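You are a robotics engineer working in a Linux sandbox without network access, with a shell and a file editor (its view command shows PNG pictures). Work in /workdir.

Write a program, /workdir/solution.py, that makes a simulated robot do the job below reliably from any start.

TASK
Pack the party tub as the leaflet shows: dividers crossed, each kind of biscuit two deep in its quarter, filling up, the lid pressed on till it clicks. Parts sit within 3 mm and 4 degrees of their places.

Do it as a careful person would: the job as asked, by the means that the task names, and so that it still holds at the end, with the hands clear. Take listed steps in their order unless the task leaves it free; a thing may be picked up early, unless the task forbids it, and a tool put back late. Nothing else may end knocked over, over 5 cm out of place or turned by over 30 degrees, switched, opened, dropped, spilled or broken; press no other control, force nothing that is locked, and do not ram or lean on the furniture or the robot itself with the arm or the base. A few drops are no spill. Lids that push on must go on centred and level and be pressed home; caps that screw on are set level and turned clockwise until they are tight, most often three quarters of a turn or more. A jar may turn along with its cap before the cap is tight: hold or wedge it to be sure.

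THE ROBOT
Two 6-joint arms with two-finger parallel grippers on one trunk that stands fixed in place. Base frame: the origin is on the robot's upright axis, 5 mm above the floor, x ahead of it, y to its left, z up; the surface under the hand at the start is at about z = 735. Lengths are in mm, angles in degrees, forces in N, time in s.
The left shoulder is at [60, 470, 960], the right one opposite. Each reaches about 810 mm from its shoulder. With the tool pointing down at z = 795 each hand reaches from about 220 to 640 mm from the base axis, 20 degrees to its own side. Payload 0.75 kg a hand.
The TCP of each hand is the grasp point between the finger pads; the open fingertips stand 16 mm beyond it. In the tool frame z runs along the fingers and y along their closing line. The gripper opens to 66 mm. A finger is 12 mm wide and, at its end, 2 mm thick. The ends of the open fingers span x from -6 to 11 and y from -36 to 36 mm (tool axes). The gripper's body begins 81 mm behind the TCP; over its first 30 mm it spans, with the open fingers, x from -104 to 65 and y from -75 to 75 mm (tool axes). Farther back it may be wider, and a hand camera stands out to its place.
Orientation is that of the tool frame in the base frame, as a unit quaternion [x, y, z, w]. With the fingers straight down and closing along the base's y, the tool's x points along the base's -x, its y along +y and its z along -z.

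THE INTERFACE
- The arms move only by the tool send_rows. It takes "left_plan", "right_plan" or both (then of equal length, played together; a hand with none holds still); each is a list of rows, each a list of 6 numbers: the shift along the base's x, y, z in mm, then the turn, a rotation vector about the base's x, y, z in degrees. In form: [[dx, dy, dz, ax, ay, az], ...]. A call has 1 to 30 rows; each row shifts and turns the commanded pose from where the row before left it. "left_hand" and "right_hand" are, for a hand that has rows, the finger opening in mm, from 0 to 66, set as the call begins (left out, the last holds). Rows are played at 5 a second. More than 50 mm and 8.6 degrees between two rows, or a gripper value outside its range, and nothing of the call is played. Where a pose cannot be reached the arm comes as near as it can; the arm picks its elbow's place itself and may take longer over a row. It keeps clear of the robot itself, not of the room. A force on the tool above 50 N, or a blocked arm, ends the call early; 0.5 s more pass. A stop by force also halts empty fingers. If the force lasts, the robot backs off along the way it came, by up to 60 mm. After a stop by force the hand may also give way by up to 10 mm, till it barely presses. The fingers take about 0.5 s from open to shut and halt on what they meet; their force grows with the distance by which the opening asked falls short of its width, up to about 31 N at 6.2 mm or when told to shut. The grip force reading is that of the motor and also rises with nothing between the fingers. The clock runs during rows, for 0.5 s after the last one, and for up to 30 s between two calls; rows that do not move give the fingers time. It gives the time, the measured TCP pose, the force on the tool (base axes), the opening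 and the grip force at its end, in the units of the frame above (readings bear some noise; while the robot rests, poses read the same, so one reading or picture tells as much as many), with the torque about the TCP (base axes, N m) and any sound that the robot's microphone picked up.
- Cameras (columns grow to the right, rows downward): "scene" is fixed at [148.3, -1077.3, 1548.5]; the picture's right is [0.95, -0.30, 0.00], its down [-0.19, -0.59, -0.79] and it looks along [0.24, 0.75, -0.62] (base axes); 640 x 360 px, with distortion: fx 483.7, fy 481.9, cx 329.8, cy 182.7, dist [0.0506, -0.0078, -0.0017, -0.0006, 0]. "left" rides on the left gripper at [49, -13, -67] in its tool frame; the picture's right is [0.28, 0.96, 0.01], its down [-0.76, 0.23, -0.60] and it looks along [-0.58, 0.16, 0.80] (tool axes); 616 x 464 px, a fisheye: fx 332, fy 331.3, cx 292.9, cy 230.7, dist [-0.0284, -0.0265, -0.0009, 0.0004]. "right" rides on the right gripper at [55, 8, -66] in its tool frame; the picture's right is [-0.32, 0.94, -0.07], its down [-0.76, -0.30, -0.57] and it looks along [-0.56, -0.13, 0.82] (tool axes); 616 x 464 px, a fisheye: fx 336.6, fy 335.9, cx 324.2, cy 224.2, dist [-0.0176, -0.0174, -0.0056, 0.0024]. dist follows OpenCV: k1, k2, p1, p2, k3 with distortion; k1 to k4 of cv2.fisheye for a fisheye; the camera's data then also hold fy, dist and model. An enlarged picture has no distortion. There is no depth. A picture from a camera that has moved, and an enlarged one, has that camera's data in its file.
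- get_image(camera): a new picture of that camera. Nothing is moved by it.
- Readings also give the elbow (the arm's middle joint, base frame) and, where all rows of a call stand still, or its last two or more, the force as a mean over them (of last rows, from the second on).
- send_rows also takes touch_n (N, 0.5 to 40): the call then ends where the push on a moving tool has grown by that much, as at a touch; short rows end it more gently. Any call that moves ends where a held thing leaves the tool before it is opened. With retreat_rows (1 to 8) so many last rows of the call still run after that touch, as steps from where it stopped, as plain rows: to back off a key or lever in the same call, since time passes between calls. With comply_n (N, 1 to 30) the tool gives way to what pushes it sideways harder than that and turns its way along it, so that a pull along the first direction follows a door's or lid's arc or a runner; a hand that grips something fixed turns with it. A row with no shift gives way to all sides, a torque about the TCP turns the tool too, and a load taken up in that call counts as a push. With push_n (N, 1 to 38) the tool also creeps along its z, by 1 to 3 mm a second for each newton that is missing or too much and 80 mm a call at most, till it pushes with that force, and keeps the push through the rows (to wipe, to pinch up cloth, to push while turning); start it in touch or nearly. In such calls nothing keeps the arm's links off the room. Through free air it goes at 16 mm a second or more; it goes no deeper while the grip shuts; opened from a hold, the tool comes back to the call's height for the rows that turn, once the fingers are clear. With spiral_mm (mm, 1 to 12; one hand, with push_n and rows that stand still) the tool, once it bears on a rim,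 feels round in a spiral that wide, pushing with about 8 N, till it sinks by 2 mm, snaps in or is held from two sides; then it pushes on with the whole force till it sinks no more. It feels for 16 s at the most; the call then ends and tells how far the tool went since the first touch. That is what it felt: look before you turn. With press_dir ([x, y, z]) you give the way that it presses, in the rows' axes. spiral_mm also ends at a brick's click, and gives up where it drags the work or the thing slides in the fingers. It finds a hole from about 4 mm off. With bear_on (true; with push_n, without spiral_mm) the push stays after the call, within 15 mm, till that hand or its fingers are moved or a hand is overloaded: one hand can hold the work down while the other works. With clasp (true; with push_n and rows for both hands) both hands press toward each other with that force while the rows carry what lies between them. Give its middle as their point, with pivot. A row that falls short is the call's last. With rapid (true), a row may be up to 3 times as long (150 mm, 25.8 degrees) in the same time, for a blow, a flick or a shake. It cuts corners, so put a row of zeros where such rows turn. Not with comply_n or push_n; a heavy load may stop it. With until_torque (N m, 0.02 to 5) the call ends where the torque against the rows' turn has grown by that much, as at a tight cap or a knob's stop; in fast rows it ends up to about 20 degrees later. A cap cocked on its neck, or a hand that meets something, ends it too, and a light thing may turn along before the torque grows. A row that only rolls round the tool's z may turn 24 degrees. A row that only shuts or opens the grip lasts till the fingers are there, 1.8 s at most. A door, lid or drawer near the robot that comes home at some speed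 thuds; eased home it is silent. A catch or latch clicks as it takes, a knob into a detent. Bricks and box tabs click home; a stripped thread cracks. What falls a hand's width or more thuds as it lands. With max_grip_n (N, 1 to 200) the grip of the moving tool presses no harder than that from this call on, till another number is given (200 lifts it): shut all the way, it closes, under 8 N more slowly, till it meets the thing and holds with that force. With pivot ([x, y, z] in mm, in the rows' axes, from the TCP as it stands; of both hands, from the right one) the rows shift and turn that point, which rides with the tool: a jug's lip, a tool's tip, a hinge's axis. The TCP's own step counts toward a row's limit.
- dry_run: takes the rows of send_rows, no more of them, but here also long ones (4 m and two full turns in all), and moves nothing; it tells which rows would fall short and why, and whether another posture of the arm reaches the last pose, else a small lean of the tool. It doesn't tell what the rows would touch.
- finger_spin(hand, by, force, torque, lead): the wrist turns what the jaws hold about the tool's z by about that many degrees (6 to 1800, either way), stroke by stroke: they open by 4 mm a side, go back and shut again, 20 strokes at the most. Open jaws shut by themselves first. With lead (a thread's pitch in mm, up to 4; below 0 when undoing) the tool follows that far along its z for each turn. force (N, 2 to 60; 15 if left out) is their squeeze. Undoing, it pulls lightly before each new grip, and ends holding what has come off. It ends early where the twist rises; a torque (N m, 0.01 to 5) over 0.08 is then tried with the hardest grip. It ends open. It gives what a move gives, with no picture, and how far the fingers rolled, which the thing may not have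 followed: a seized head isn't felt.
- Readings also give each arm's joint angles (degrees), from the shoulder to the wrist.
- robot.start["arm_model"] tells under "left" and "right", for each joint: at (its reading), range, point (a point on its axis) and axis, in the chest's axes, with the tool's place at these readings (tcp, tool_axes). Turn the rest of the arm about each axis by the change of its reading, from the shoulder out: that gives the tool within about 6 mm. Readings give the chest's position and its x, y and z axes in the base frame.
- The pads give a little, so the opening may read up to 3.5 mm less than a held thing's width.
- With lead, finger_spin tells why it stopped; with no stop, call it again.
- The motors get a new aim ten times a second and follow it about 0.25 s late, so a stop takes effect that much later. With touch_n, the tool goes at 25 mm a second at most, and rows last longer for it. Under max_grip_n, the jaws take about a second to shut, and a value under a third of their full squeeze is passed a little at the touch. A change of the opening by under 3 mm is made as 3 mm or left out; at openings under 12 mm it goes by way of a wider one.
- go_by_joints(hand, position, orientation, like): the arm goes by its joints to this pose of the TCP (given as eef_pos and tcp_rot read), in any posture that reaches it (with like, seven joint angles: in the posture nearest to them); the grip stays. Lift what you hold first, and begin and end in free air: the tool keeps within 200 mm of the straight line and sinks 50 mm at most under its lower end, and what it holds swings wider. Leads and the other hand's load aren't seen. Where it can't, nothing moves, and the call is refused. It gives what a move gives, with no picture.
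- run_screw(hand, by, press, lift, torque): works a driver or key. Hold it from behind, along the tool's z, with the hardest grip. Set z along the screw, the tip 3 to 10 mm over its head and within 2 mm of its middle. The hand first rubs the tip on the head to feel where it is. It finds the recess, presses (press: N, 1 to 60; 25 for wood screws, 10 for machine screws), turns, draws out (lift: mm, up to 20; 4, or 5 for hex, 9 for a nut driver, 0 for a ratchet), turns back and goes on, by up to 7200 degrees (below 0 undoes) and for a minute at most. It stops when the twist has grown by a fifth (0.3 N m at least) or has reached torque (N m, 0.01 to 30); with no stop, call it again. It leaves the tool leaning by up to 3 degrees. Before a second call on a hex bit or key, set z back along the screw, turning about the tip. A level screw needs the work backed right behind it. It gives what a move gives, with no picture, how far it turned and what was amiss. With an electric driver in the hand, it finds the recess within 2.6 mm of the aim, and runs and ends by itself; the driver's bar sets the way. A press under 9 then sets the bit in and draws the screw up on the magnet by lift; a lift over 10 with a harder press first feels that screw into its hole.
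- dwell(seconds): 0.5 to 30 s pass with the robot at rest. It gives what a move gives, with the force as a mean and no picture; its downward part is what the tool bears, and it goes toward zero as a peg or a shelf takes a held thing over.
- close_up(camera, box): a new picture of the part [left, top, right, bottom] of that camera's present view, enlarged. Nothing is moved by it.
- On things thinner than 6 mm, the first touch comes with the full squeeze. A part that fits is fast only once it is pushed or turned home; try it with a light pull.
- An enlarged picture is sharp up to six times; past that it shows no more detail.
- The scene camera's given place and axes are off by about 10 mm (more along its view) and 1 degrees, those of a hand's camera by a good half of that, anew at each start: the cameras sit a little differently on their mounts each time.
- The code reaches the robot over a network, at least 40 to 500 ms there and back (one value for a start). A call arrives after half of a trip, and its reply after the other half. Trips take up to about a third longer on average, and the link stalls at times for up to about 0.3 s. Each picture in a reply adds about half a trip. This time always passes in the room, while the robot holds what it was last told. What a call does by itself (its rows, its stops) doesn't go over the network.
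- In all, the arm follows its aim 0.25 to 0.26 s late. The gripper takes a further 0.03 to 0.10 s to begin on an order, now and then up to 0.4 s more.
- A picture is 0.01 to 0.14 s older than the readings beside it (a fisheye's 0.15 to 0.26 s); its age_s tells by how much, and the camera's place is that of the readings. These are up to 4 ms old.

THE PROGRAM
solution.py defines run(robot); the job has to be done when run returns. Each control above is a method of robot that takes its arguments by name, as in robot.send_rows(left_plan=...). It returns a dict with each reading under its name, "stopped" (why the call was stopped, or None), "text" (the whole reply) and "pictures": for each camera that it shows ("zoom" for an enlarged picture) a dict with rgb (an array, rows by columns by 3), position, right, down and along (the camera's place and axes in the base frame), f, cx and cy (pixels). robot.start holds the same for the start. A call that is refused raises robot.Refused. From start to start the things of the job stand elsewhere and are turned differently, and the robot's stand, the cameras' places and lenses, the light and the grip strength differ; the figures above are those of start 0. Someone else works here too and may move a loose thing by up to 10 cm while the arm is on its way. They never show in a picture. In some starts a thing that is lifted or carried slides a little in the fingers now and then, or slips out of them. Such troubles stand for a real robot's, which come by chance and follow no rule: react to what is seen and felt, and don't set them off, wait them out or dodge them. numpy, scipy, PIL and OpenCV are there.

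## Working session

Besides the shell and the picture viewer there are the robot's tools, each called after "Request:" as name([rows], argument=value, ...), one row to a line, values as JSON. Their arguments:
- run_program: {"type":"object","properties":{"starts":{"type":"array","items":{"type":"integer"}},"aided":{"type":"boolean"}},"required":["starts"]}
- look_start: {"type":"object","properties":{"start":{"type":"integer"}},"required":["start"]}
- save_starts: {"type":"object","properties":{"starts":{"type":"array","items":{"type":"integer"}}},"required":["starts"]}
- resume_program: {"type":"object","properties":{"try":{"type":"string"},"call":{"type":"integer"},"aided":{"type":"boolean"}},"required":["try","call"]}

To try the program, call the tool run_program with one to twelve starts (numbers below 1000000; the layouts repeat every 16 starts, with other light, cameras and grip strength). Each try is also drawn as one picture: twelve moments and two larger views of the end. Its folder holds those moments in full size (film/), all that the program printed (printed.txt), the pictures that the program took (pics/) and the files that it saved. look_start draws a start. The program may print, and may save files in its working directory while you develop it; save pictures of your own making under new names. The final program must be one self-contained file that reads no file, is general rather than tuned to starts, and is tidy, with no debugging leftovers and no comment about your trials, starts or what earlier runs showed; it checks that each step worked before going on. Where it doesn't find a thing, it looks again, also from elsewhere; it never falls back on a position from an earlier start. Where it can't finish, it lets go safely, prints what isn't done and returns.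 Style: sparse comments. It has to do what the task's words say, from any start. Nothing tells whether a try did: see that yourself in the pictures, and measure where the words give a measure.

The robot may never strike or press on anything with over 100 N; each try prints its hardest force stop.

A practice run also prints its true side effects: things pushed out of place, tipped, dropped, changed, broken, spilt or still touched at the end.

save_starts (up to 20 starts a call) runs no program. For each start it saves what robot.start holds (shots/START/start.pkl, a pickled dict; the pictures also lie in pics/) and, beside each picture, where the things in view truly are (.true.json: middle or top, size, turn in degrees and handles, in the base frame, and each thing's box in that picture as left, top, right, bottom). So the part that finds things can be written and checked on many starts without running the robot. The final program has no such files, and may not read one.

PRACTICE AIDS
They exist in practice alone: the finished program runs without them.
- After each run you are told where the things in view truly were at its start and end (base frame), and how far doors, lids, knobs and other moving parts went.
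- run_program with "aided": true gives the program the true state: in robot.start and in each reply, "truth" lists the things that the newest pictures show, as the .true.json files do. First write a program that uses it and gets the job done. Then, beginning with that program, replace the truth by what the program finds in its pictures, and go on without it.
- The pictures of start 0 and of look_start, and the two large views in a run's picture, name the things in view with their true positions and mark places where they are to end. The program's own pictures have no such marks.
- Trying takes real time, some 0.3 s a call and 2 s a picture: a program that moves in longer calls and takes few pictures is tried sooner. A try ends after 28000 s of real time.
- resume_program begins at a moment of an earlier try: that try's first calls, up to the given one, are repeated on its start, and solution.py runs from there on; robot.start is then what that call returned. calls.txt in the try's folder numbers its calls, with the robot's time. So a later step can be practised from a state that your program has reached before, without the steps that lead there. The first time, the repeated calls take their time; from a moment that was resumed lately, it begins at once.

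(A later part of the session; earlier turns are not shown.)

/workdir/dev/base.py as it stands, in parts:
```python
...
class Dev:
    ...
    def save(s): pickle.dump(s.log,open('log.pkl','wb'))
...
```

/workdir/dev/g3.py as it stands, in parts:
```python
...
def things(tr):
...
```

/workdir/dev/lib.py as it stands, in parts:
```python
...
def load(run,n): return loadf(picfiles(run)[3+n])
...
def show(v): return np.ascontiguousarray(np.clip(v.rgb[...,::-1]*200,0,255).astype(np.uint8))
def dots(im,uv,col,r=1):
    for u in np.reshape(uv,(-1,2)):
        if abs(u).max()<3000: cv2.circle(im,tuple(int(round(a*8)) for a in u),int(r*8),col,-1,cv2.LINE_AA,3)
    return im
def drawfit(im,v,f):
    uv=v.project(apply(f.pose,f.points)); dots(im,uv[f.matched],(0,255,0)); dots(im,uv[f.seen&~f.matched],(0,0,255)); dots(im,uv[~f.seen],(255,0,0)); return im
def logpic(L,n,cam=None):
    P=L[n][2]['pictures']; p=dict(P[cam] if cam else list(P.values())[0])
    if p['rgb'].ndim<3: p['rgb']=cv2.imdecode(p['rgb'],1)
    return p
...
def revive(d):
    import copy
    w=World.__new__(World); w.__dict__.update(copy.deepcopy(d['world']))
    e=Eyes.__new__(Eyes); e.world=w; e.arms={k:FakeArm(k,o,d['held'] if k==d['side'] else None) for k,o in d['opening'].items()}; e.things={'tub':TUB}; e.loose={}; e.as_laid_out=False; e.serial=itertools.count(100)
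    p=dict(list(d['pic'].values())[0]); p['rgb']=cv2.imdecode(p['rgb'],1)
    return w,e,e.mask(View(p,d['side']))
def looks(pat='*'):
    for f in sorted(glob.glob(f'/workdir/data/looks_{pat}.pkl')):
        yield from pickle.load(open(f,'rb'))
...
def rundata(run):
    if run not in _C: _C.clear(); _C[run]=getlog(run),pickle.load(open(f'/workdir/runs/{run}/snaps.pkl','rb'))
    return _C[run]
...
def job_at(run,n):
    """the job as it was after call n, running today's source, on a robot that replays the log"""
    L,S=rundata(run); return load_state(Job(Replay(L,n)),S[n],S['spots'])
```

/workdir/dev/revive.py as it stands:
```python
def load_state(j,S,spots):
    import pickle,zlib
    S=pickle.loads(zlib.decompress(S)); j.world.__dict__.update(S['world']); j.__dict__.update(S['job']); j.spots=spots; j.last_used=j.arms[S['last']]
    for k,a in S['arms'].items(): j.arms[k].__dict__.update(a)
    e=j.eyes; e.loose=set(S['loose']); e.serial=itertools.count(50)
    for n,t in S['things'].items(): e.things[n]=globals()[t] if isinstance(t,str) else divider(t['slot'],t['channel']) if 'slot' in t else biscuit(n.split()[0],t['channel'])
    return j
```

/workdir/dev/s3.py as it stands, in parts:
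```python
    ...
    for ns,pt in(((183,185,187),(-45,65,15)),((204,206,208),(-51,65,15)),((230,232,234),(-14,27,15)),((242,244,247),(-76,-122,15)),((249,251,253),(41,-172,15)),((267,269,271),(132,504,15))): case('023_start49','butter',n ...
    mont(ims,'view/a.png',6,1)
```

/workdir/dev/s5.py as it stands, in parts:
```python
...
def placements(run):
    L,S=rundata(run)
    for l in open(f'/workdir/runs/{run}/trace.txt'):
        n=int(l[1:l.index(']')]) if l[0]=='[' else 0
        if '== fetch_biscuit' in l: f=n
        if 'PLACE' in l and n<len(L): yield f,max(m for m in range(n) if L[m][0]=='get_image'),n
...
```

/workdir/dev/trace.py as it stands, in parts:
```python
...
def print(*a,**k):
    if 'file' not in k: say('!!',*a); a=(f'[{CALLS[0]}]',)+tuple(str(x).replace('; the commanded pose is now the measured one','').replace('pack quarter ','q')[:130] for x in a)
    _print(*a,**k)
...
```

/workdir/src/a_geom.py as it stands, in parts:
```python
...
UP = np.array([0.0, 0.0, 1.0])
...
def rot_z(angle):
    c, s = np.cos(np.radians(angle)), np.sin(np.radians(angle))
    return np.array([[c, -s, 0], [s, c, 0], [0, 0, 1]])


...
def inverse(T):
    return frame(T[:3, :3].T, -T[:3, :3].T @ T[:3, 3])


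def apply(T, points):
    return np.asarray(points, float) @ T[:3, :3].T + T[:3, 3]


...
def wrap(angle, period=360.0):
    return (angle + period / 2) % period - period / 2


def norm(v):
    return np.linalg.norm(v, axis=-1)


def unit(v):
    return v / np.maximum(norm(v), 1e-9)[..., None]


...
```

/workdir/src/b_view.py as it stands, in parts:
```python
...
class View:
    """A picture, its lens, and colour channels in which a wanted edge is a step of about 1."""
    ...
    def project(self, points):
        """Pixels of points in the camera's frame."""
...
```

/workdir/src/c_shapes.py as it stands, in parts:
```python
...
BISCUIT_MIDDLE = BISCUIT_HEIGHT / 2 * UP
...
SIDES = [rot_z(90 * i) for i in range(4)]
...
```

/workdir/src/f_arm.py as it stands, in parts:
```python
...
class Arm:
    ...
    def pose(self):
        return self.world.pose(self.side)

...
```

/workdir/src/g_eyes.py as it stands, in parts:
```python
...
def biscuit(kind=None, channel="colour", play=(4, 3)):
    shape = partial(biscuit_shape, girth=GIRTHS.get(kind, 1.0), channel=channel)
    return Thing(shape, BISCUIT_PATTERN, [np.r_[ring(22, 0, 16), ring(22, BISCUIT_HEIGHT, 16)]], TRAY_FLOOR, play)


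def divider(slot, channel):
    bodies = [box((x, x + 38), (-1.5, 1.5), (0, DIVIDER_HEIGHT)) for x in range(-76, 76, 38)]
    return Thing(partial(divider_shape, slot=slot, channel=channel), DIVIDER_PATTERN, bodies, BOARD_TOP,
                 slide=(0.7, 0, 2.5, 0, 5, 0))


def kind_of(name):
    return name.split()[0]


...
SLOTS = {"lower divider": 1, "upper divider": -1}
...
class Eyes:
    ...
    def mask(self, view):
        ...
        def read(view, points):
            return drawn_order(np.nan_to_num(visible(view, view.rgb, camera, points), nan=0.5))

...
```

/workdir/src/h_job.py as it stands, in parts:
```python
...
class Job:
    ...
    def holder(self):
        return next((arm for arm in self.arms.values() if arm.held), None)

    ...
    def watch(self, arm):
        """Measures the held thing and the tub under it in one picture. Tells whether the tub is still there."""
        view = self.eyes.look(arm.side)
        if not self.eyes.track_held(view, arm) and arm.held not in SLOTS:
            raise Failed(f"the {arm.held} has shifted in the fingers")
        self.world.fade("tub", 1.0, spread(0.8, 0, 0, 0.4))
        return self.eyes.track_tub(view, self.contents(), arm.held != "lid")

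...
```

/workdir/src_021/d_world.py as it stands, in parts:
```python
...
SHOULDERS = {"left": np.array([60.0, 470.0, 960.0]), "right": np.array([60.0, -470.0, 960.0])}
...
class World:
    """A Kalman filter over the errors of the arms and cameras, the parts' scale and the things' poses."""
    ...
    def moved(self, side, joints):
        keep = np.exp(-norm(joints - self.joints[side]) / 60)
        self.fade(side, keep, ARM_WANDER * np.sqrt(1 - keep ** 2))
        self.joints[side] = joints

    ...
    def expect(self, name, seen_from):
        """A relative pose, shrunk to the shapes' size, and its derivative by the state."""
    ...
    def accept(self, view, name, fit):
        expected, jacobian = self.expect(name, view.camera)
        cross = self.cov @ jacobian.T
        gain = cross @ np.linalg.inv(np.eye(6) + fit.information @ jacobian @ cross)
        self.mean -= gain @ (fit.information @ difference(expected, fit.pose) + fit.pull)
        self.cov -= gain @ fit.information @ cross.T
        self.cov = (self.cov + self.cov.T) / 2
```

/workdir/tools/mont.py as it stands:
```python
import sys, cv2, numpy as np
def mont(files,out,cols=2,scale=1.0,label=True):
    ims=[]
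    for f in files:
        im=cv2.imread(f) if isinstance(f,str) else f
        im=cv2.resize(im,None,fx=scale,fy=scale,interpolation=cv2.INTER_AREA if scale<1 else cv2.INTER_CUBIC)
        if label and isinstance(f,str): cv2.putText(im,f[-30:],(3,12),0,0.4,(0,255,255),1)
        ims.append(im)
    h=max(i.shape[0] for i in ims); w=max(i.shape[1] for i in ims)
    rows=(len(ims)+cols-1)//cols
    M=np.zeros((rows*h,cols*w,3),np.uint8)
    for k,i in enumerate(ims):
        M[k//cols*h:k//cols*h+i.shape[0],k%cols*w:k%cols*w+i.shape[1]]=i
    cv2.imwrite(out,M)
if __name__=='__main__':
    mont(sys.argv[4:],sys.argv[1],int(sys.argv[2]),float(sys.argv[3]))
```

```bash
cd /workdir && cat dev/lib.py dev/s5.py && cat dev/trace.py
```

```text
import sys,os,glob,json,pickle
sys.path.insert(0,'/workdir/tools'); sys.path.insert(0,'/workdir/dev')
from mont import mont
for _f in sorted(glob.glob('/workdir/src/*.py')): exec(compile(open(_f).read(),_f,'exec'))
np.set_printoptions(precision=2,suppress=True,linewidth=200,floatmode='fixed',sign=' ')
def picfiles(run): return sorted(glob.glob(f'{run}/pics/*.png'),key=lambda f:(int(f.split('/')[-1].split('_')[0]),f))
def loadf(f): p=json.load(open(f[:-3]+'json')); p['rgb']=cv2.imread(f)[...,::-1]; return p
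def load(run,n): return loadf(picfiles(run)[3+n])
def pics(run):
    L=[e for e in pickle.load(open(run+'/log.pkl','rb')) if e[0]=='pic']
    return [dict(i=i,cam=e[2],tag=e[3],r=e[5]) for i,e in enumerate(L)]
RUNS=sorted(glob.glob('/workdir/runs/009_*'))
def show(v): return np.ascontiguousarray(np.clip(v.rgb[...,::-1]*200,0,255).astype(np.uint8))
def dots(im,uv,col,r=1):
    for u in np.reshape(uv,(-1,2)):
        if abs(u).max()<3000: cv2.circle(im,tuple(int(round(a*8)) for a in u),int(r*8),col,-1,cv2.LINE_AA,3)
    return im
def drawfit(im,v,f):
    uv=v.project(apply(f.pose,f.points)); dots(im,uv[f.matched],(0,255,0)); dots(im,uv[f.seen&~f.matched],(0,0,255)); dots(im,uv[~f.seen],(255,0,0)); return im
def logpic(L,n,cam=None):
    P=L[n][2]['pictures']; p=dict(P[cam] if cam else list(P.values())[0])
    if p['rgb'].ndim<3: p['rgb']=cv2.imdecode(p['rgb'],1)
    return p
def getlog(run): return pickle.load(open(f'/workdir/runs/{run}/log.pkl','rb'))
class FakeArm:
    def __init__(s,side,o,h=None): s.side,s.opening,s.held=side,o,h
def revive(d):
    import copy
    w=World.__new__(World); w.__dict__.update(copy.deepcopy(d['world']))
    e=Eyes.__new__(Eyes); e.world=w; e.arms={k:FakeArm(k,o,d['held'] if k==d['side'] else None) for k,o in d['opening'].items()}; e.things={'tub':TUB}; e.loose={}; e.as_laid_out=False; e.serial=itertools.count(100)
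    p=dict(list(d['pic'].values())[0]); p['rgb']=cv2.imdecode(p['rgb'],1)
    return w,e,e.mask(View(p,d['side']))
def looks(pat='*'):
    for f in sorted(glob.glob(f'/workdir/data/looks_{pat}.pkl')):
        yield from pickle.load(open(f,'rb'))
exec(open('/workdir/dev/revive.py').read())
_C={}
def rundata(run):
    if run not in _C: _C.clear(); _C[run]=getlog(run),pickle.load(open(f'/workdir/runs/{run}/snaps.pkl','rb'))
    return _C[run]
class Out(BaseException): pass
class Replay:
    class Refused(Exception): pass
    def __init__(s,L,n):
        s.L,s.n=L,n; first=[e[2] for e in L if e[0]=='get_image' or e[0]=='start']
        P={}
        for r in first[::-1]: P.update(r.get('pictures') or {})
        s.start=dict([e[2] for e in L[:n+1] if 'left_opening' in e[2]][-1],pictures={c:s.dec(p) for c,p in P.items()})
    def dec(s,p): return dict(p,rgb=p['rgb'] if p['rgb'].ndim==3 else cv2.imdecode(p['rgb'],1))
    def __getattr__(s,name):
        def f(**k):
            s.n+=1
            if s.n>=len(s.L) or s.L[s.n][0]!=name: raise Out(f'diverged at {s.n}')
            r=dict(s.L[s.n][2]); r['pictures']={c:s.dec(p) for c,p in (r.get('pictures') or {}).items()}; s.truth=r.get('truth'); return r
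        return f
def job_at(run,n):
    """the job as it was after call n, running today's source, on a robot that replays the log"""
    L,S=rundata(run); return load_state(Job(Replay(L,n)),S[n],S['spots'])
# error of (held biscuit - tub) after the last watch before each placement, in tool axes
import sys,re; sys.path.insert(0,'/workdir/dev')
from lib import *
np.set_printoptions(precision=1)
def true_rel(T,kind,guess):
    tub=[t for t in T if t['name']=='party tub'][0]; k=tub['size'][0]/160
    P=[(np.array(t['centre'])-tub['centre']+[0,0,23.4*k])@rot_z(wrap(tub['yaw'],90)) for t in T if t['name'].startswith(kind)]
    return min(P,key=lambda p:norm(p-guess)),k
def truth_at(L,m): return L[m][2]['truth']+[t for e in L[:m] for t in e[2].get('truth') or [] if t['name']=='party tub'][-1:]
def placements(run):
    L,S=rundata(run)
    for l in open(f'/workdir/runs/{run}/trace.txt'):
        n=int(l[1:l.index(']')]) if l[0]=='[' else 0
        if '== fetch_biscuit' in l: f=n
        if 'PLACE' in l and n<len(L): yield f,max(m for m in range(n) if L[m][0]=='get_image'),n
if __name__=='__main__':
  A=[]
  for run in sys.argv[1:]:
    out=[]
    for f,m,n in placements(run):
        j=job_at(run,m); L,_=rundata(run); arm=j.holder(); w=j.world
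        e=apply(w.pose(arm.held,'tub'),BISCUIT_MIDDLE*w.scale); t,k=true_rel(truth_at(L,m),arm.held[:4],e); d=(e-t)@w.pose(arm.side,'tub')[:3,:3]
        h=apply(w.pose(arm.held,arm.side),BISCUIT_MIDDLE*w.scale)-apply(w.pose(arm.side+' grip',arm.side)@w.links[arm.held][1],BISCUIT_MIDDLE*w.scale)
        out.append(f'{m}{arm.held[:2]}{arm.side[0]} {d} h{h[::2]}'); A.append(np.r_[d,h])
    print(run[9:],f'k {w.scale/k:.3f}',re.sub(' +',' ','; '.join(out)))
  A=np.array(A); print(A.mean(0),A.std(0)); np.set_printoptions(precision=2); print(np.corrcoef(A.T)[:3])

# ======== development tracing (never part of the final file)
import pickle, os, time, traceback, zlib
MARK=[0]
np.set_printoptions(precision=1, suppress=True, linewidth=200, floatmode='fixed')
LOG=[]; TXT=open('trace.txt','w'); CALLS=[0]; TRUTH={}
def say(*a): print(f'[{CALLS[0]}]',*a,file=TXT,flush=True)
SNAPS={}; JOB=[]
def snapshot(j):
    w=dict(j.world.__dict__); w['cov']=w['cov'].copy()
    th={n:('TUB' if t is TUB else 'LID' if t is LID else 'FALLEN_LID' if t is FALLEN_LID else dict(t.shape.keywords)) for n,t in j.eyes.things.items()}
    job={a:b for a,b in j.__dict__.items() if a not in('world','arms','left','right','eyes','last_used','spots')}
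    return zlib.compress(pickle.dumps(dict(world=w,arms={k:{a:b for a,b in arm.__dict__.items() if a not in('robot','world','reply')} for k,arm in j.arms.items()},job=job,last=j.last_used.side,loose=j.eyes.loose,things=th)),1)
class Spy:
    def __init__(s,r):
        s._r=r; s.start=r.start; s.Refused=r.Refused; LOG.append(('start',{},r.start)); TRUTH['now']=TRUTH['start']=r.start.get('truth')
    def __getattr__(s,n):
        def f(**k):
            if CALLS[0]>1100: raise SystemError('too many calls')
            if JOB and (n!='send_rows' or LOG[-1][0]!='send_rows' or MARK[0]): SNAPS[CALLS[0]]=snapshot(JOB[0]); MARK[0]=0
            r=getattr(s._r,n)(**k); CALLS[0]+=1
            q=dict(r)
            if q.get('pictures'): q['pictures']={c:{a:(cv2.imencode('.png',b)[1] if a=='rgb' else b) for a,b in p.items()} for c,p in r['pictures'].items()}
            LOG.append((n,k,q))
            if r.get('truth'): TRUTH['now']=r['truth']
            if r.get('stopped'): say('STOPPED',r['stopped'])
            for a in r:
                if 'sound' in a or 'hear' in a: say('SOUND',a,r[a])
            return r
        return f
VIEWS=[]
_v0=View.__init__
def _v(s,p,c):
    _v0(s,p,c); s.call=CALLS[0]; s.im=np.ascontiguousarray(np.clip(s.rgb[...,::-1]*200,0,255).astype(np.uint8)); VIEWS.append((s.call,c,s.im)); cv2.putText(s.im,f'{s.call}',(5,s.im.shape[0]-8),0,.8,(0,255,255),2)
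View.__init__=_v
def _dots(im,uv,col,r=1):
    for u in np.reshape(uv,(-1,2)):
        if abs(u).max()<3000: cv2.circle(im,tuple(int(round(a*8)) for a in u),int(r*8),col,-1,cv2.LINE_AA,3)
_f0=World.fit
QUIET=[0]
def _show(view,name,f):
    say(f'   fit {view.camera[:5]} {name} n{f.count}/{f.seen.sum()} share {f.share:.2f} surprise {f.surprise:.1f}')
    if name!='trial': uv=view.project(apply(f.pose,f.points)); _dots(view.im,uv[f.seen],(0,0,255)); _dots(view.im,uv[f.matched],(255,0,255))
def _f(s,view,name,shape,start=None,reach=None):
    f=_f0(s,view,name,shape,start,reach)
    if not QUIET[0]: _show(view,name,f)
    return f
World.fit=_f
_a0=World.accept
def _a(s,view,name,f):
    if QUIET[0]==2: return _a0(s,view,name,f)
    h=view.camera.split()[0]; h=h if h in SHOULDERS else 'right'
    b=s.pose(name,h); _a0(s,view,name,f); uv=view.project(apply(f.pose,f.points)); _dots(view.im,uv[f.seen],(0,0,255)); _dots(view.im,uv[f.matched],(0,255,0))
    say(f'      accept {name}: change in {h} frame',difference(s.pose(name,h),b),f'k {s.scale:.3f}')
World.accept=_a
_g0=Arm.go
def _g(s,*p,**k):
    n=CALLS[0]; _g0(s,*p,**k)
    if k.get('within'): say(f'   go {s.side} calls {CALLS[0]-n} err',difference(s.pose,p[-1]),'F',s.reply.get(s.side+'_mean force'))
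Arm.go=_g
_p0=Arm.grip
def _p(s,*a,**k):
    o=_p0(s,*a,**k); say('   grip',a,k,'->',o,s.reply[s.side+'_grip_force']); return o
Arm.grip=_p
def _wrap(cls,n,show=False):
    f=getattr(cls,n)
    def g(s,*a,**k):
        MARK[0]=1
        if not show: say('==',n,*[getattr(x,'side',x) for x in a if isinstance(x,(str,int,Arm))])
        r=f(s,*a,**k)
        if show: say('  ',n,'->',r)
        return r
    setattr(cls,n,g)
for _n in dir(Job):
    if _n.split('_')[0] in('survey','read','locate','find','take','fit','pass','pack','set','press','recover','hover','pick','check','nudge','draw','turn','stand','inspect','free','look','round','deliver','fetch','sort','drag','put','note','close'): _wrap(Job,_n)
for _n in('read_leaflet','identify_divider','notice_biscuits'): _wrap(Eyes,_n,True)
def _wf(n):
    f=globals()[n]
    def g(*a,**k):
        r=f(*a,**k); say('  ',n,'->',str(r).replace('np.float64','').replace('np.int64','').replace('np.float32','')); return r
    globals()[n]=g
_wf('slot_scores'); _wf('drawn_order')
def tell():
    T=TRUTH['now']
    tub=[t for t in T or [] if t['name']=='party tub']
    if not tub: return ''
    tub=tub[0]; k=tub['size'][0]/160; yaw=wrap(tub['yaw'],90); out=[]
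    for t in T:
        p=(np.array(t['centre'])-tub['centre'])@rot_z(yaw); z=t['foot_top_z'][0]-tub['foot_top_z'][0]
        if abs(p[:2]).max()<90 and t['name'].endswith(' biscuit'): out.append(f"{t['name'][:2]} z{z:.0f} {p[:2]-np.sign(p[:2])*39.4*k} t{t['tilt']}")
    return '; '.join(out)
_l0=Job.look_into_tub
def _l(s,*a,**k):
    r=_l0(s,*a,**k); say('   TUB est','; '.join(f"{st[-1][:2]} {s.world.pose(st[-1],'tub')[:2,3]-q*s.world.scale}{'' if st[-1] in r else '?'}" for st,q in zip(s.stacks,QUARTERS) if st),'| true',tell()); return r
Job.look_into_tub=_l
PLACED=[]
_k0=Job.stack
def _k(s,name,quarter):
    arm=s.holder()
    if arm:
        w=s.world; e=apply(w.pose(name,'tub'),BISCUIT_MIDDLE*w.scale)-BISCUIT_MIDDLE*w.scale-apply(inverse(w.pose('tub')),s.biscuit_seat(quarter))
        say('   PLACE',name[:2],arm.side[0],'L',len(s.stacks[quarter]),e,f'tilt {tilt_of(w.pose(name)):.0f} pitch {180-tilt_of(arm.pose):.0f} room {s.room(arm.pose,arm.opening+4.5):.1f} toolx',w.pose(arm.side,'tub')[:2,0])
    _k0(s,name,quarter)
Job.stack=_k
_c0=Job.close_on
def _c(s,arm,name,*a,**k):
    say('   close_on',name,'tips in thing',apply(inverse(s.world.pose(name)),arm.tips),f'pitch {180-tilt_of(arm.pose):.0f}'); _c0(s,arm,name,*a,**k)
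Job.close_on=_c
_e0=Job.lid_is_square
def _e(s):
    ok=_e0(s); T={t['name']:t for t in TRUTH['now'] or []}; r=difference(s.world.pose("lid"), s.lid_seat(s.flip))
    say('   LID est',ok,r,'| true',*([np.subtract(T['tub lid']['centre'],T['party tub']['centre'])-[0,0,32.1*s.world.scale],wrap(T['tub lid']['yaw']-T['party tub']['yaw'],90),T['tub lid']['tilt']] if 'tub lid' in T and 'party tub' in T else [])); return ok
Job.lid_is_square=_e
_i0=Job.inspect_stray
def _i(s,name,known,point):
    r=_i0(s,name,known,point); T=TRUTH['now'] or []; tub=[t for t in T if t['name']=='party tub']; B=inverse(s.world.pose('tub'))
    tr=(lambda c:(np.array(c)-[*tub[0]['centre'][:2],tub[0]['foot_top_z'][0]])@rot_z(wrap(tub[0]['yaw'],90))) if tub else lambda c:apply(B,c)
    e=apply(B,s.place(name,BISCUIT_MIDDLE) if r else point); t=min([t for t in T if t['name'].startswith(name[:4])],key=lambda t:norm(tr(t['centre'])-e),default=None)
    say('   STRAY',name[:4],r,e,f'tilt {tilt_of(s.world.pose(name)):.0f}' if r else '','| true',*([tr(t['centre']),t['tilt']] if t else [])); return r
Job.inspect_stray=_i
_s0=Eyes.fit_stray
def _s(s,views,kind,*a):
    QUIET[0]=2; T=_s0(s,views,kind,*a); QUIET[0]=0
    if T is not None:
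        for v in views:
            for P,c in((ring(20.65,0,24),(255,0,0)),(np.r_[ring(20.65,12,24),ring(9,12,10)],(255,255,0))): _dots(v.im,v.project(apply(inverse(s.world.pose(v.camera))@T,P*s.world.scale)),c)
    return T
Eyes.fit_stray=_s
_h0=Eyes.track_held
def _h(s,view,arm):
    QUIET[0]=1; r=_h0(s,view,arm); QUIET[0]=0; say('   held',arm.held,r,'slide',s.world[arm.side+' grip']); return r
Eyes.track_held=_h
_t0=Eyes.track_tub
def _t(s,*a):
    QUIET[0]=1; r=_t0(s,*a); QUIET[0]=0; return r
Eyes.track_tub=_t
_b0=Eyes.believe
def _b(s,view,name,f,*a):
    if QUIET[0]: _show(view,name,f)
    return _b0(s,view,name,f,*a)
Eyes.believe=_b
_j0=Job.__init__
def _j(s,r): _j0(s,r); JOB[:]=[s]
Job.__init__=_j
_print=print
def print(*a,**k):
    if 'file' not in k: say('!!',*a); a=(f'[{CALLS[0]}]',)+tuple(str(x).replace('; the commanded pose is now the measured one','').replace('pack quarter ','q')[:130] for x in a)
    _print(*a,**k)
_run=run
def run(robot):
    try: _run(Spy(robot))
    except Exception: traceback.print_exc(); say(traceback.format_exc())
    pickle.dump(dict(SNAPS,spots=JOB[0].spots if JOB else []),open('snaps.pkl','wb'))
    pickle.dump(LOG,open('log.pkl','wb'))
    pickle.dump([(n,c,cv2.imencode('.jpg',im,[1,92])[1]) for n,c,im in VIEWS],open('views.pkl','wb'))
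```

```bash
cd /workdir && ls runs | tail -12 && ls data && cat tools/mont.py && cat > dev/t1.py <<'EOF'
# collects the watch pictures of all placements
import sys; sys.path.insert(0,'/workdir/dev')
from s5 import *
out=[]
for run in sys.argv[1:]:
    L,S=rundata(run)
    for f,m,n in placements(run):
        ims=[i for i in range(m) if L[i][0]=='get_image']
        out.append((run,ims[-1],m,n))
pickle.dump(out,open('data/watches.pkl','wb')); print(len(out))
EOF
python dev/t1.py $(ls runs | grep ^023) && cat > dev/t2.py <<'EOF'
import sys; sys.path.insert(0,'/workdir/dev')
from s5 import *
W=pickle.load(open('data/watches.pkl','rb')); ims=[]
for i in map(int,sys.argv[1:]):
    run,a,m,n=W[i]; L,_=rundata(run); j=job_at(run,m); arm=j.holder()
    v=View(logpic(L,m),arm.side); im=show(v); cv2.putText(im,f'{i} {run[9:]} {m}',(5,20),0,.6,(0,0,255),2); ims.append(im)
cv2.imwrite('view/a.png',np.vstack([np.hstack(ims[i:i+3]) for i in range(0,len(ims),3)]))
EOF
python dev/t2.py 0 1 2 3 4 7
```

```text
021_start47
022_start33
022_start34
022_start35
023_start48
023_start49
023_start51
023_start52
023_start53
023_start54
023_start56
023_start61
colours.npy
held_div.pkl
held_lid.pkl
looks_014_start0.pkl
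looks_014_start1.pkl
looks_014_start2.pkl
looks_014_start3.pkl
looks_017_start0.pkl
looks_017_start3.pkl
looks_017_start4.pkl
looks_017_start5.pkl
looks_017_start6.pkl
looks_017_start7.pkl
looks_018_start10.pkl
looks_018_start11.pkl
looks_018_start13.pkl
looks_018_start14.pkl
looks_018_start8.pkl
looks_018_start9.pkl
looks_021_start32.pkl
looks_021_start33.pkl
looks_021_start34.pkl
looks_021_start35.pkl
looks_021_start36.pkl
looks_021_start37.pkl
looks_021_start38.pkl
looks_021_start39.pkl
looks_021_start42.pkl
looks_021_start44.pkl
looks_021_start45.pkl
looks_021_start47.pkl
looks_022_start34.pkl
looks_022_start35.pkl
place_021_start32.pkl
place_021_start33.pkl
place_021_start34.pkl
place_021_start35.pkl
place_021_start36.pkl
place_021_start37.pkl
place_021_start38.pkl
place_021_start39.pkl
place_021_start42.pkl
place_021_start44.pkl
place_021_start45.pkl
place_021_start47.pkl
import sys, cv2, numpy as np
def mont(files,out,cols=2,scale=1.0,label=True):
    ims=[]
    for f in files:
        im=cv2.imread(f) if isinstance(f,str) else f
        im=cv2.resize(im,None,fx=scale,fy=scale,interpolation=cv2.INTER_AREA if scale<1 else cv2.INTER_CUBIC)
        if label and isinstance(f,str): cv2.putText(im,f[-30:],(3,12),0,0.4,(0,255,255),1)
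        ims.append(im)
    h=max(i.shape[0] for i in ims); w=max(i.shape[1] for i in ims)
    rows=(len(ims)+cols-1)//cols
    M=np.zeros((rows*h,cols*w,3),np.uint8)
    for k,i in enumerate(ims):
        M[k//cols*h:k//cols*h+i.shape[0],k%cols*w:k%cols*w+i.shape[1]]=i
    cv2.imwrite(out,M)
if __name__=='__main__':
    mont(sys.argv[4:],sys.argv[1],int(sys.argv[2]),float(sys.argv[3]))
48
```

View /workdir/view/a.png

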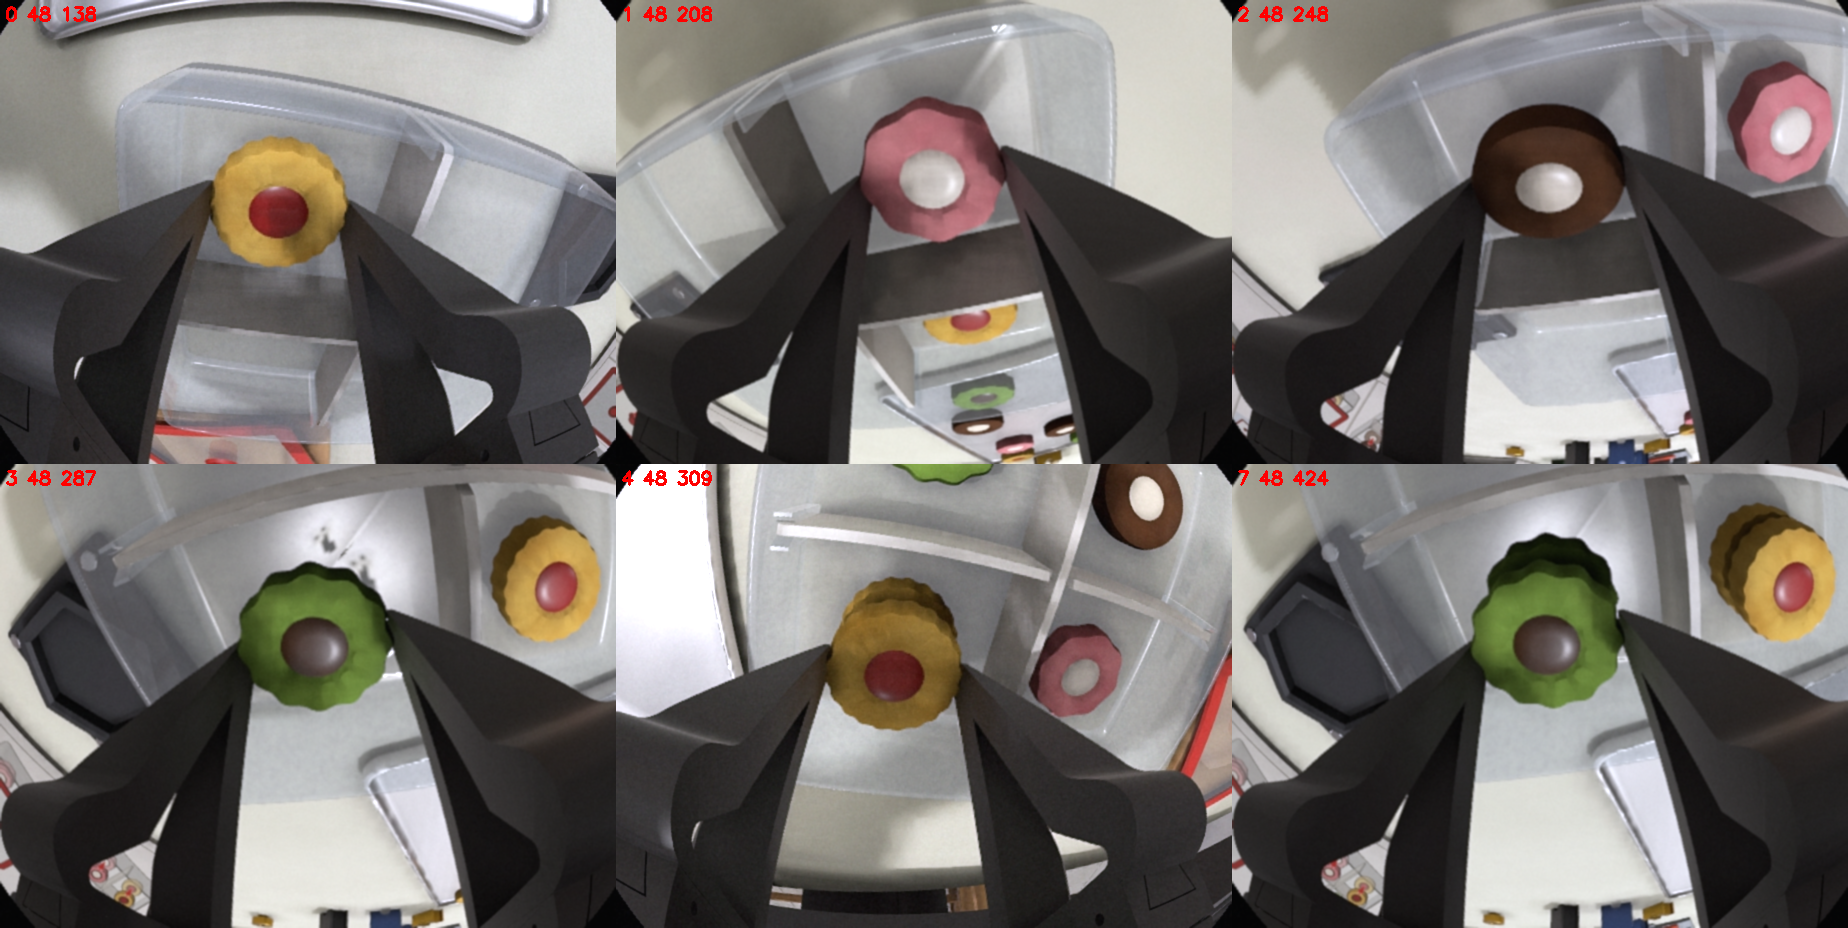

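```bash
cd /workdir && cat dev/revive.py dev/dump_held.py && python - <<'EOF'
import sys; sys.path.insert(0,'dev')
from lib import *
d=[d for d in looks('021_start32')]
print(len(d),d[0].keys())
for x in d[:14]: print({k:v for k,v in x.items() if k not in('world','pic','truth')}, list(x['world']['links'])[-3:])
EOF
```

```text
def load_state(j,S,spots):
    import pickle,zlib
    S=pickle.loads(zlib.decompress(S)); j.world.__dict__.update(S['world']); j.__dict__.update(S['job']); j.spots=spots; j.last_used=j.arms[S['last']]
    for k,a in S['arms'].items(): j.arms[k].__dict__.update(a)
    e=j.eyes; e.loose=set(S['loose']); e.serial=itertools.count(50)
    for n,t in S['things'].items(): e.things[n]=globals()[t] if isinstance(t,str) else divider(t['slot'],t['channel']) if 'slot' in t else biscuit(n.split()[0],t['channel'])
    return j
# dump_held.py RUN : world state + picture at every look with a thing in hand, or into the tub
import sys,copy; sys.path.insert(0,'/workdir/dev')
from replay import *
run=sys.argv[1]; G=module(run); R=Robot(run); out=[]
l0=G['Eyes'].look
def look(s,cam,*a):
    v=l0(s,cam,*a); arm=s.arms[cam]; w=s.world
    if 'tub' in s.things:
        out.append(dict(run=run,n=R.n,side=cam,held=arm.held,opening={k:a.opening for k,a in s.arms.items()},world=copy.deepcopy(w.__dict__),pic=R.L[R.n][2]['pictures'],truth=R.L[R.n][2].get('truth'),caller=sys._getframe(1).f_code.co_name,contents=J[0].contents() if hasattr(J[0],'contents') else []))
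    return v
G['Eyes'].look=look
J=[]; i0=G['Job'].__init__
def init(s,r): J.append(s); i0(s,r)
G['Job'].__init__=init; G['print']=lambda *a:None
try: G['run'](R)
except Out as e: print(run,e)
pickle.dump(out,open(f'/workdir/data/looks_{run}.pkl','wb')); print(run,len(out))
43 dict_keys(['run', 'n', 'side', 'held', 'opening', 'world', 'pic', 'truth', 'caller', 'contents'])
{'run': '021_start32', 'n': 19, 'side': 'right', 'held': None, 'opening': {'left': 66.0, 'right': 66.0}, 'caller': 'read_leaflet', 'contents': []} ['pandan biscuit 7', 'strawberry biscuit 8', 'tub']
{'run': '021_start32', 'n': 22, 'side': 'right', 'held': None, 'opening': {'left': 66.0, 'right': 66.0}, 'caller': 'find_divider', 'contents': []} ['pandan biscuit 7', 'strawberry biscuit 8', 'tub']
{'run': '021_start32', 'n': 24, 'side': 'right', 'held': None, 'opening': {'left': 66.0, 'right': 66.0}, 'caller': 'find_divider', 'contents': []} ['pandan biscuit 7', 'strawberry biscuit 8', 'tub']
{'run': '021_start32', 'n': 27, 'side': 'right', 'held': None, 'opening': {'left': 66.0, 'right': 20.3}, 'caller': 'take_divider', 'contents': []} ['strawberry biscuit 8', 'tub', 'lower divider']
{'run': '021_start32', 'n': 30, 'side': 'right', 'held': None, 'opening': {'left': 66.0, 'right': 20.3}, 'caller': 'take_divider', 'contents': []} ['strawberry biscuit 8', 'tub', 'lower divider']
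{'run': '021_start32', 'n': 32, 'side': 'right', 'held': 'lower divider', 'opening': {'left': 66.0, 'right': 1.9}, 'caller': 'take_divider', 'contents': []} ['tub', 'lower divider', 'right grip']
{'run': '021_start32', 'n': 40, 'side': 'right', 'held': 'lower divider', 'opening': {'left': 66.0, 'right': 1.9}, 'caller': 'watch', 'contents': []} ['tub', 'lower divider', 'right grip']
{'run': '021_start32', 'n': 45, 'side': 'right', 'held': 'lower divider', 'opening': {'left': 66.0, 'right': 1.9}, 'caller': 'watch', 'contents': []} ['tub', 'lower divider', 'right grip']
{'run': '021_start32', 'n': 53, 'side': 'right', 'held': None, 'opening': {'left': 66.0, 'right': 66.0}, 'caller': 'look_into_tub', 'contents': ['lower divider']} ['tub', 'lower divider', 'right grip']
{'run': '021_start32', 'n': 55, 'side': 'right', 'held': None, 'opening': {'left': 66.0, 'right': 66.0}, 'caller': 'find_divider', 'contents': ['lower divider']} ['tub', 'lower divider', 'right grip']
{'run': '021_start32', 'n': 57, 'side': 'right', 'held': None, 'opening': {'left': 66.0, 'right': 66.0}, 'caller': 'find_divider', 'contents': ['lower divider']} ['tub', 'lower divider', 'right grip']
{'run': '021_start32', 'n': 60, 'side': 'right', 'held': None, 'opening': {'left': 66.0, 'right': 19.6}, 'caller': 'take_divider', 'contents': ['lower divider']} ['lower divider', 'right grip', 'upper divider']
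{'run': '021_start32', 'n': 66, 'side': 'right', 'held': None, 'opening': {'left': 66.0, 'right': 19.6}, 'caller': 'take_divider', 'contents': ['lower divider']} ['lower divider', 'right grip', 'upper divider']
{'run': '021_start32', 'n': 68, 'side': 'right', 'held': 'upper divider', 'opening': {'left': 66.0, 'right': 1.9}, 'caller': 'take_divider', 'contents': ['lower divider']} ['lower divider', 'right grip', 'upper divider']
```

```bash
cd /workdir && export OMP_NUM_THREADS=1 OPENBLAS_NUM_THREADS=1 && time (for r in 48 52 53 54 56 49; do echo 023_start$r; done | xargs -P2 -n1 python dev/dump_held.py)
cat > dev/t1.py <<'EOF'
# collects the watch pictures of all placements
import sys; sys.path.insert(0,'/workdir/dev')
from lib import *
out=[]; chk=[]
for f in sorted(glob.glob('data/looks_02*.pkl')):
    D=pickle.load(open(f,'rb')); tub=None
    for i,d in enumerate(D):
        T=d['truth'] or []
        tub=([t for t in T if t['name']=='party tub'] or [tub])[0]; d['truth']=T+[tub]
        if d['caller']=='watch' and 'biscuit' in d['held'] and D[i-1]['caller']=='watch' and i+1<len(D) and D[i+1]['caller']=='look_into_tub' and not D[i+1]['held']:
            if any(t['name'].startswith(d['held'][:4]) for t in T): out.append((D[i-1],d,D[i+1]))
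pickle.dump(out,open('data/watches.pkl','wb')); print(len(out))
EOF
python dev/t1.py; ls -la data/watches.pkl
```

```text
023_start52 94
023_start48 89
023_start53 90
023_start54 73
023_start56 83
023_start49 84
135
-rw-r--r-- 1 agent agent 229069479 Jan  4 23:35 data/watches.pkl
real	2m5.463s
user	3m36.716s
sys	0m1.279s
```

```bash
cd /workdir && cat > dev/t3.py <<'EOF'
# replays the two watches of each placement with today's src (+ patch file): error of biscuit - tub in tool axes
import sys,re; sys.path.insert(0,'/workdir/dev')
import lib
from lib import *
from multiprocessing import Pool
def true_rel(T,kind,guess):
    tub=[t for t in T if t['name']=='party tub'][0]; k=tub['size'][0]/160
    P=[(np.array(t['centre'])-tub['centre']+[0,0,23.4*k])@rot_z(wrap(tub['yaw'],90)) for t in T if t['name'].startswith(kind)]
    return min(P,key=lambda p:norm(p-guess),default=np.full(3,np.nan))
def view_of(e,d):
    for s in SHOULDERS: e.world.moved(s,d['world']['joints'][s]); e.arms[s].opening=d['opening'][s]
    p=dict(list(d['pic'].values())[0]); p['rgb']=cv2.imdecode(p['rgb'],1); return e.mask(lib.View(p,d['side']))
class J(lib.Job):
    def __init__(s,d):
        s.world,s.eyes,_=revive(d); s.c=d['contents']; s.fitted=s.c[:2]
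        for n in s.c+[d['held']]*bool(d['held']): s.eyes.things[n]=lib.divider(SLOTS[n],'any') if n in SLOTS else lib.biscuit(kind_of(n))
    def contents(s): return s.c
def one(i,draw=False):
    a,b,c=W[i]; j=J(a); w,e=j.world,j.eyes; arm=e.arms[a['side']]; out=[]; ims=[]
    for d in (a,b):
        v=view_of(e,d); e.look=lambda *x:v; fits=[]; acc=w.accept
        w.accept=lambda v,n,f:(fits.append(f),lib.World.accept(w,v,n,f))
        try: ok=j.watch(arm)
        except lib.Failed: ok=False
        est=apply(w.pose(arm.held,'tub'),BISCUIT_MIDDLE*w.scale); t=true_rel(d['truth'],arm.held[:4],est)
        R=w.pose(arm.side,'tub')[:3,:3]; x=unit(R[:,0]*[1,1,0]); out.append(np.r_[(est-t)@np.c_[x,np.cross(x,UP),UP],ok])
        if draw:
            im=show(v)
            for f in fits: drawfit(im,v,f)
            cv2.putText(im,f"{i} {d['run'][2:]} {d['n']} {np.round(out[-1][:3],1)}",(5,20),0,.6,(0,0,255),2); ims.append(im)
    return ims if draw else np.concatenate(out)
W=pickle.load(open('/workdir/data/watches.pkl','rb'))
if __name__=='__main__':
    args=sys.argv[1:]
    for p in [a for a in args if not a.isdigit()]: exec(open(p).read() if p.endswith('.py') else p,lib.__dict__)
    n=[int(a) for a in args if a.isdigit()]
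    if n: mont([one(i,True)[1] for i in n],'view/a.png',min(3,len(n)))
    else:
        with Pool(2) as P: A=np.array(P.map(one,range(len(W))))
        np.save('/tmp/A.npy',A); e=norm(A[:,4:6]); g=e<8
        print('mean',A[g].mean(0),'\nstd ',A[g].std(0),'\npct 50/90/97',np.percentile(e[g],[50,90,97]),'>1.5:',(e>1.5).sum())
        print('; '.join(f'{i}{W[i][1]["held"][:2]}{W[i][1]["side"][0]} {A[i,4]:.1f} {A[i,5]:.1f} {A[i,6]:.1f}' for i in np.argsort(-e)[:12]))
EOF
export OMP_NUM_THREADS=1 OPENBLAS_NUM_THREADS=1; time python dev/t3.py
```

```text
mean [ 0.03 -0.08  0.98  1.00  0.04 -0.16  0.81  1.00] 
std  [ 0.78  0.58  0.85  0.00  0.92  0.60  0.88  0.00] 
pct 50/90/97 [ 0.79  1.66  2.36] >1.5: 22
92bul -3.4 -0.1 0.8; 31chr 2.0 1.5 1.7; 61par 2.3 -0.7 1.5; 60str 2.4 0.4 0.7; 33str -2.2 -0.9 -2.7; 100bur 2.1 -0.7 1.9; 25str -2.1 0.4 -3.4; 24str -2.0 0.0 -2.2; 128str -1.6 -1.1 -0.2; 7bur -1.9 0.2 1.5; 64str 1.8 -0.5 -0.0; 51bur -1.6 0.7 2.5
real	1m9.914s
user	2m12.159s
sys	0m0.520s
```

```bash
cd /workdir && export OMP_NUM_THREADS=1 OPENBLAS_NUM_THREADS=1; python dev/t3.py 31 61 60 33 100 25
```

```text
(no output)
```

View /workdir/view/a.png

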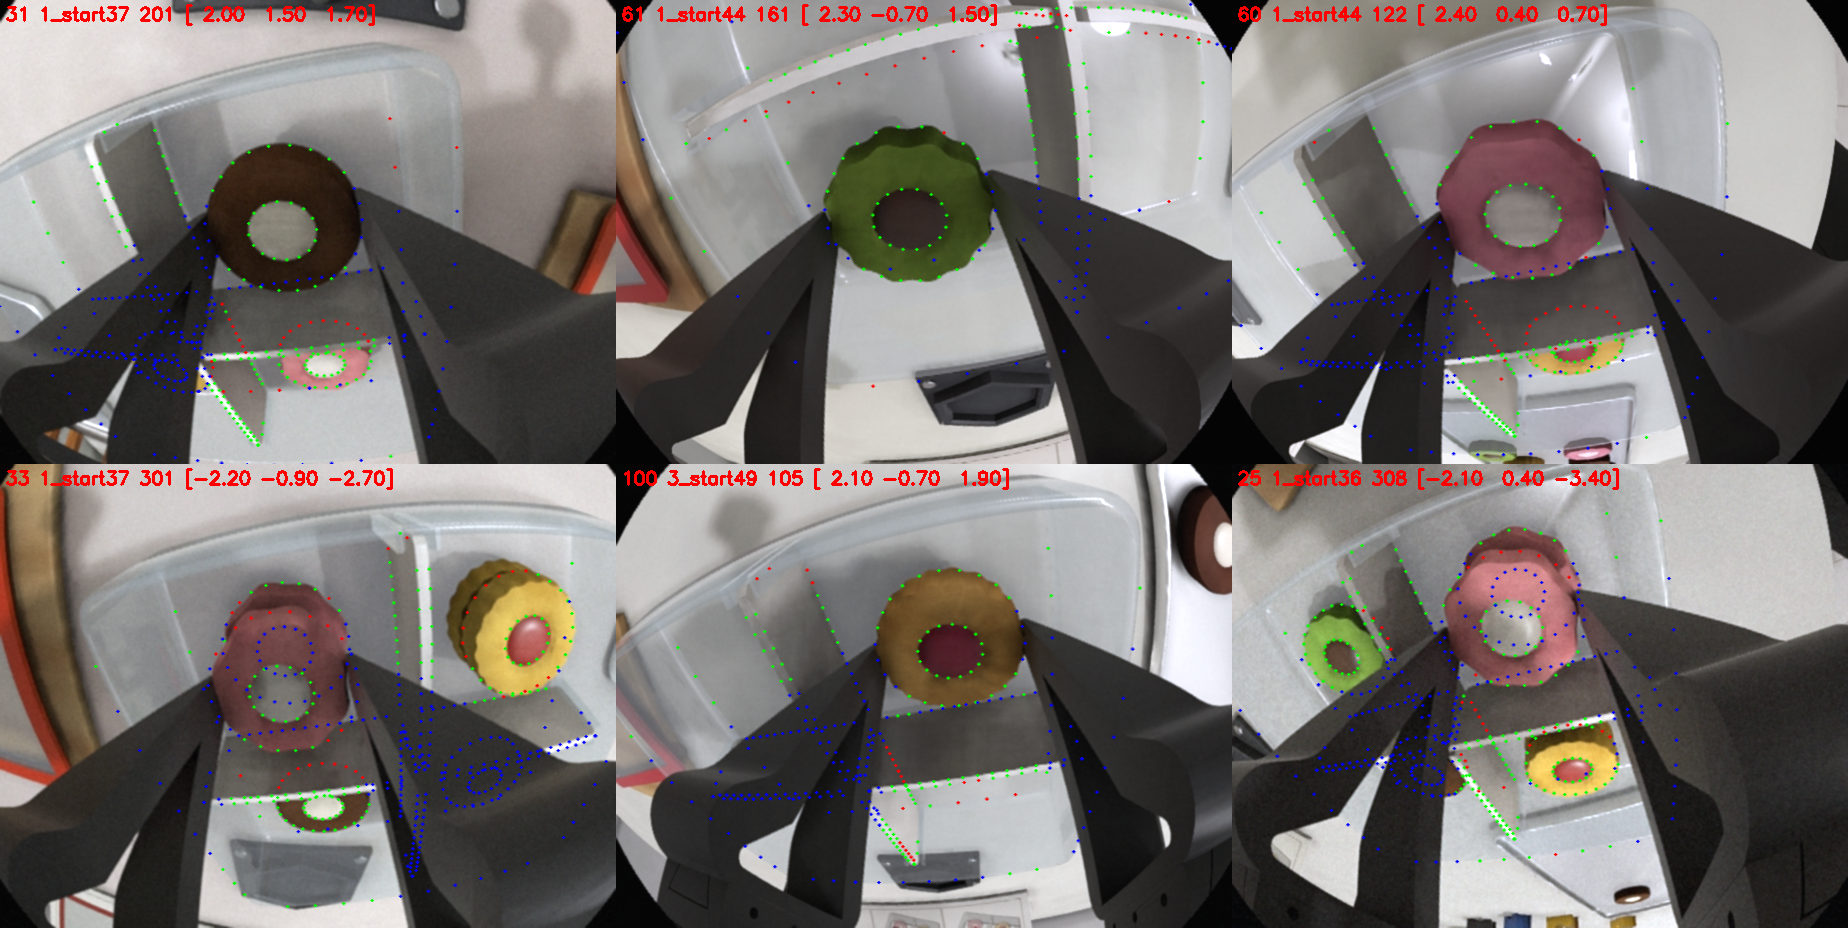

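```bash
cd /workdir && cat > dev/t4.py <<'EOF'
from t3 import *
ims=[]
for i in map(int,sys.argv[1:]):
    a,b,c=W[i]; j=J(a); w,e=j.world,j.eyes; arm=e.arms[a['side']]
    for d in (a,b):
        v=view_of(e,d); e.look=lambda *x:v; j.watch(arm)
    T=w.expect('tub',v.camera)[0]; eye=inverse(T)[:3,3]
    im=show(v); t=cv2.cvtColor(np.clip(128+50*v.channels['tint'],0,255).astype(np.uint8),cv2.COLOR_GRAY2BGR)
    for R in SIDES:
        for x,z,col in ((80,46.8,(0,0,255)),(75.1,1.7,(0,200,0))):
            uv=v.project(apply(T,np.linspace([x,-66,z],[x,66,z],14)@R.T)); dots(im,uv,col); dots(t,uv,col)
    cv2.putText(im,f'{i} {np.round(eye)}',(5,20),0,.6,(0,0,255),2)
    ims.append(np.hstack([im[:170],t[:170]]))
mont(ims,'view/a.png',1,1.5)
EOF
cd dev && python -c "
import numpy as np
A=np.load('/tmp/A.npy'); print([i for i in range(len(A)) if np.linalg.norm(A[i,4:7]-[0,0,.8])<.6])"; cd ..; python dev/t4.py 93 94 101 9 100
```

```text
[0, 1, 10, 16, 17, 35, 47, 48, 54, 57, 70, 71, 73, 87, 99, 111, 112, 120, 124]
```

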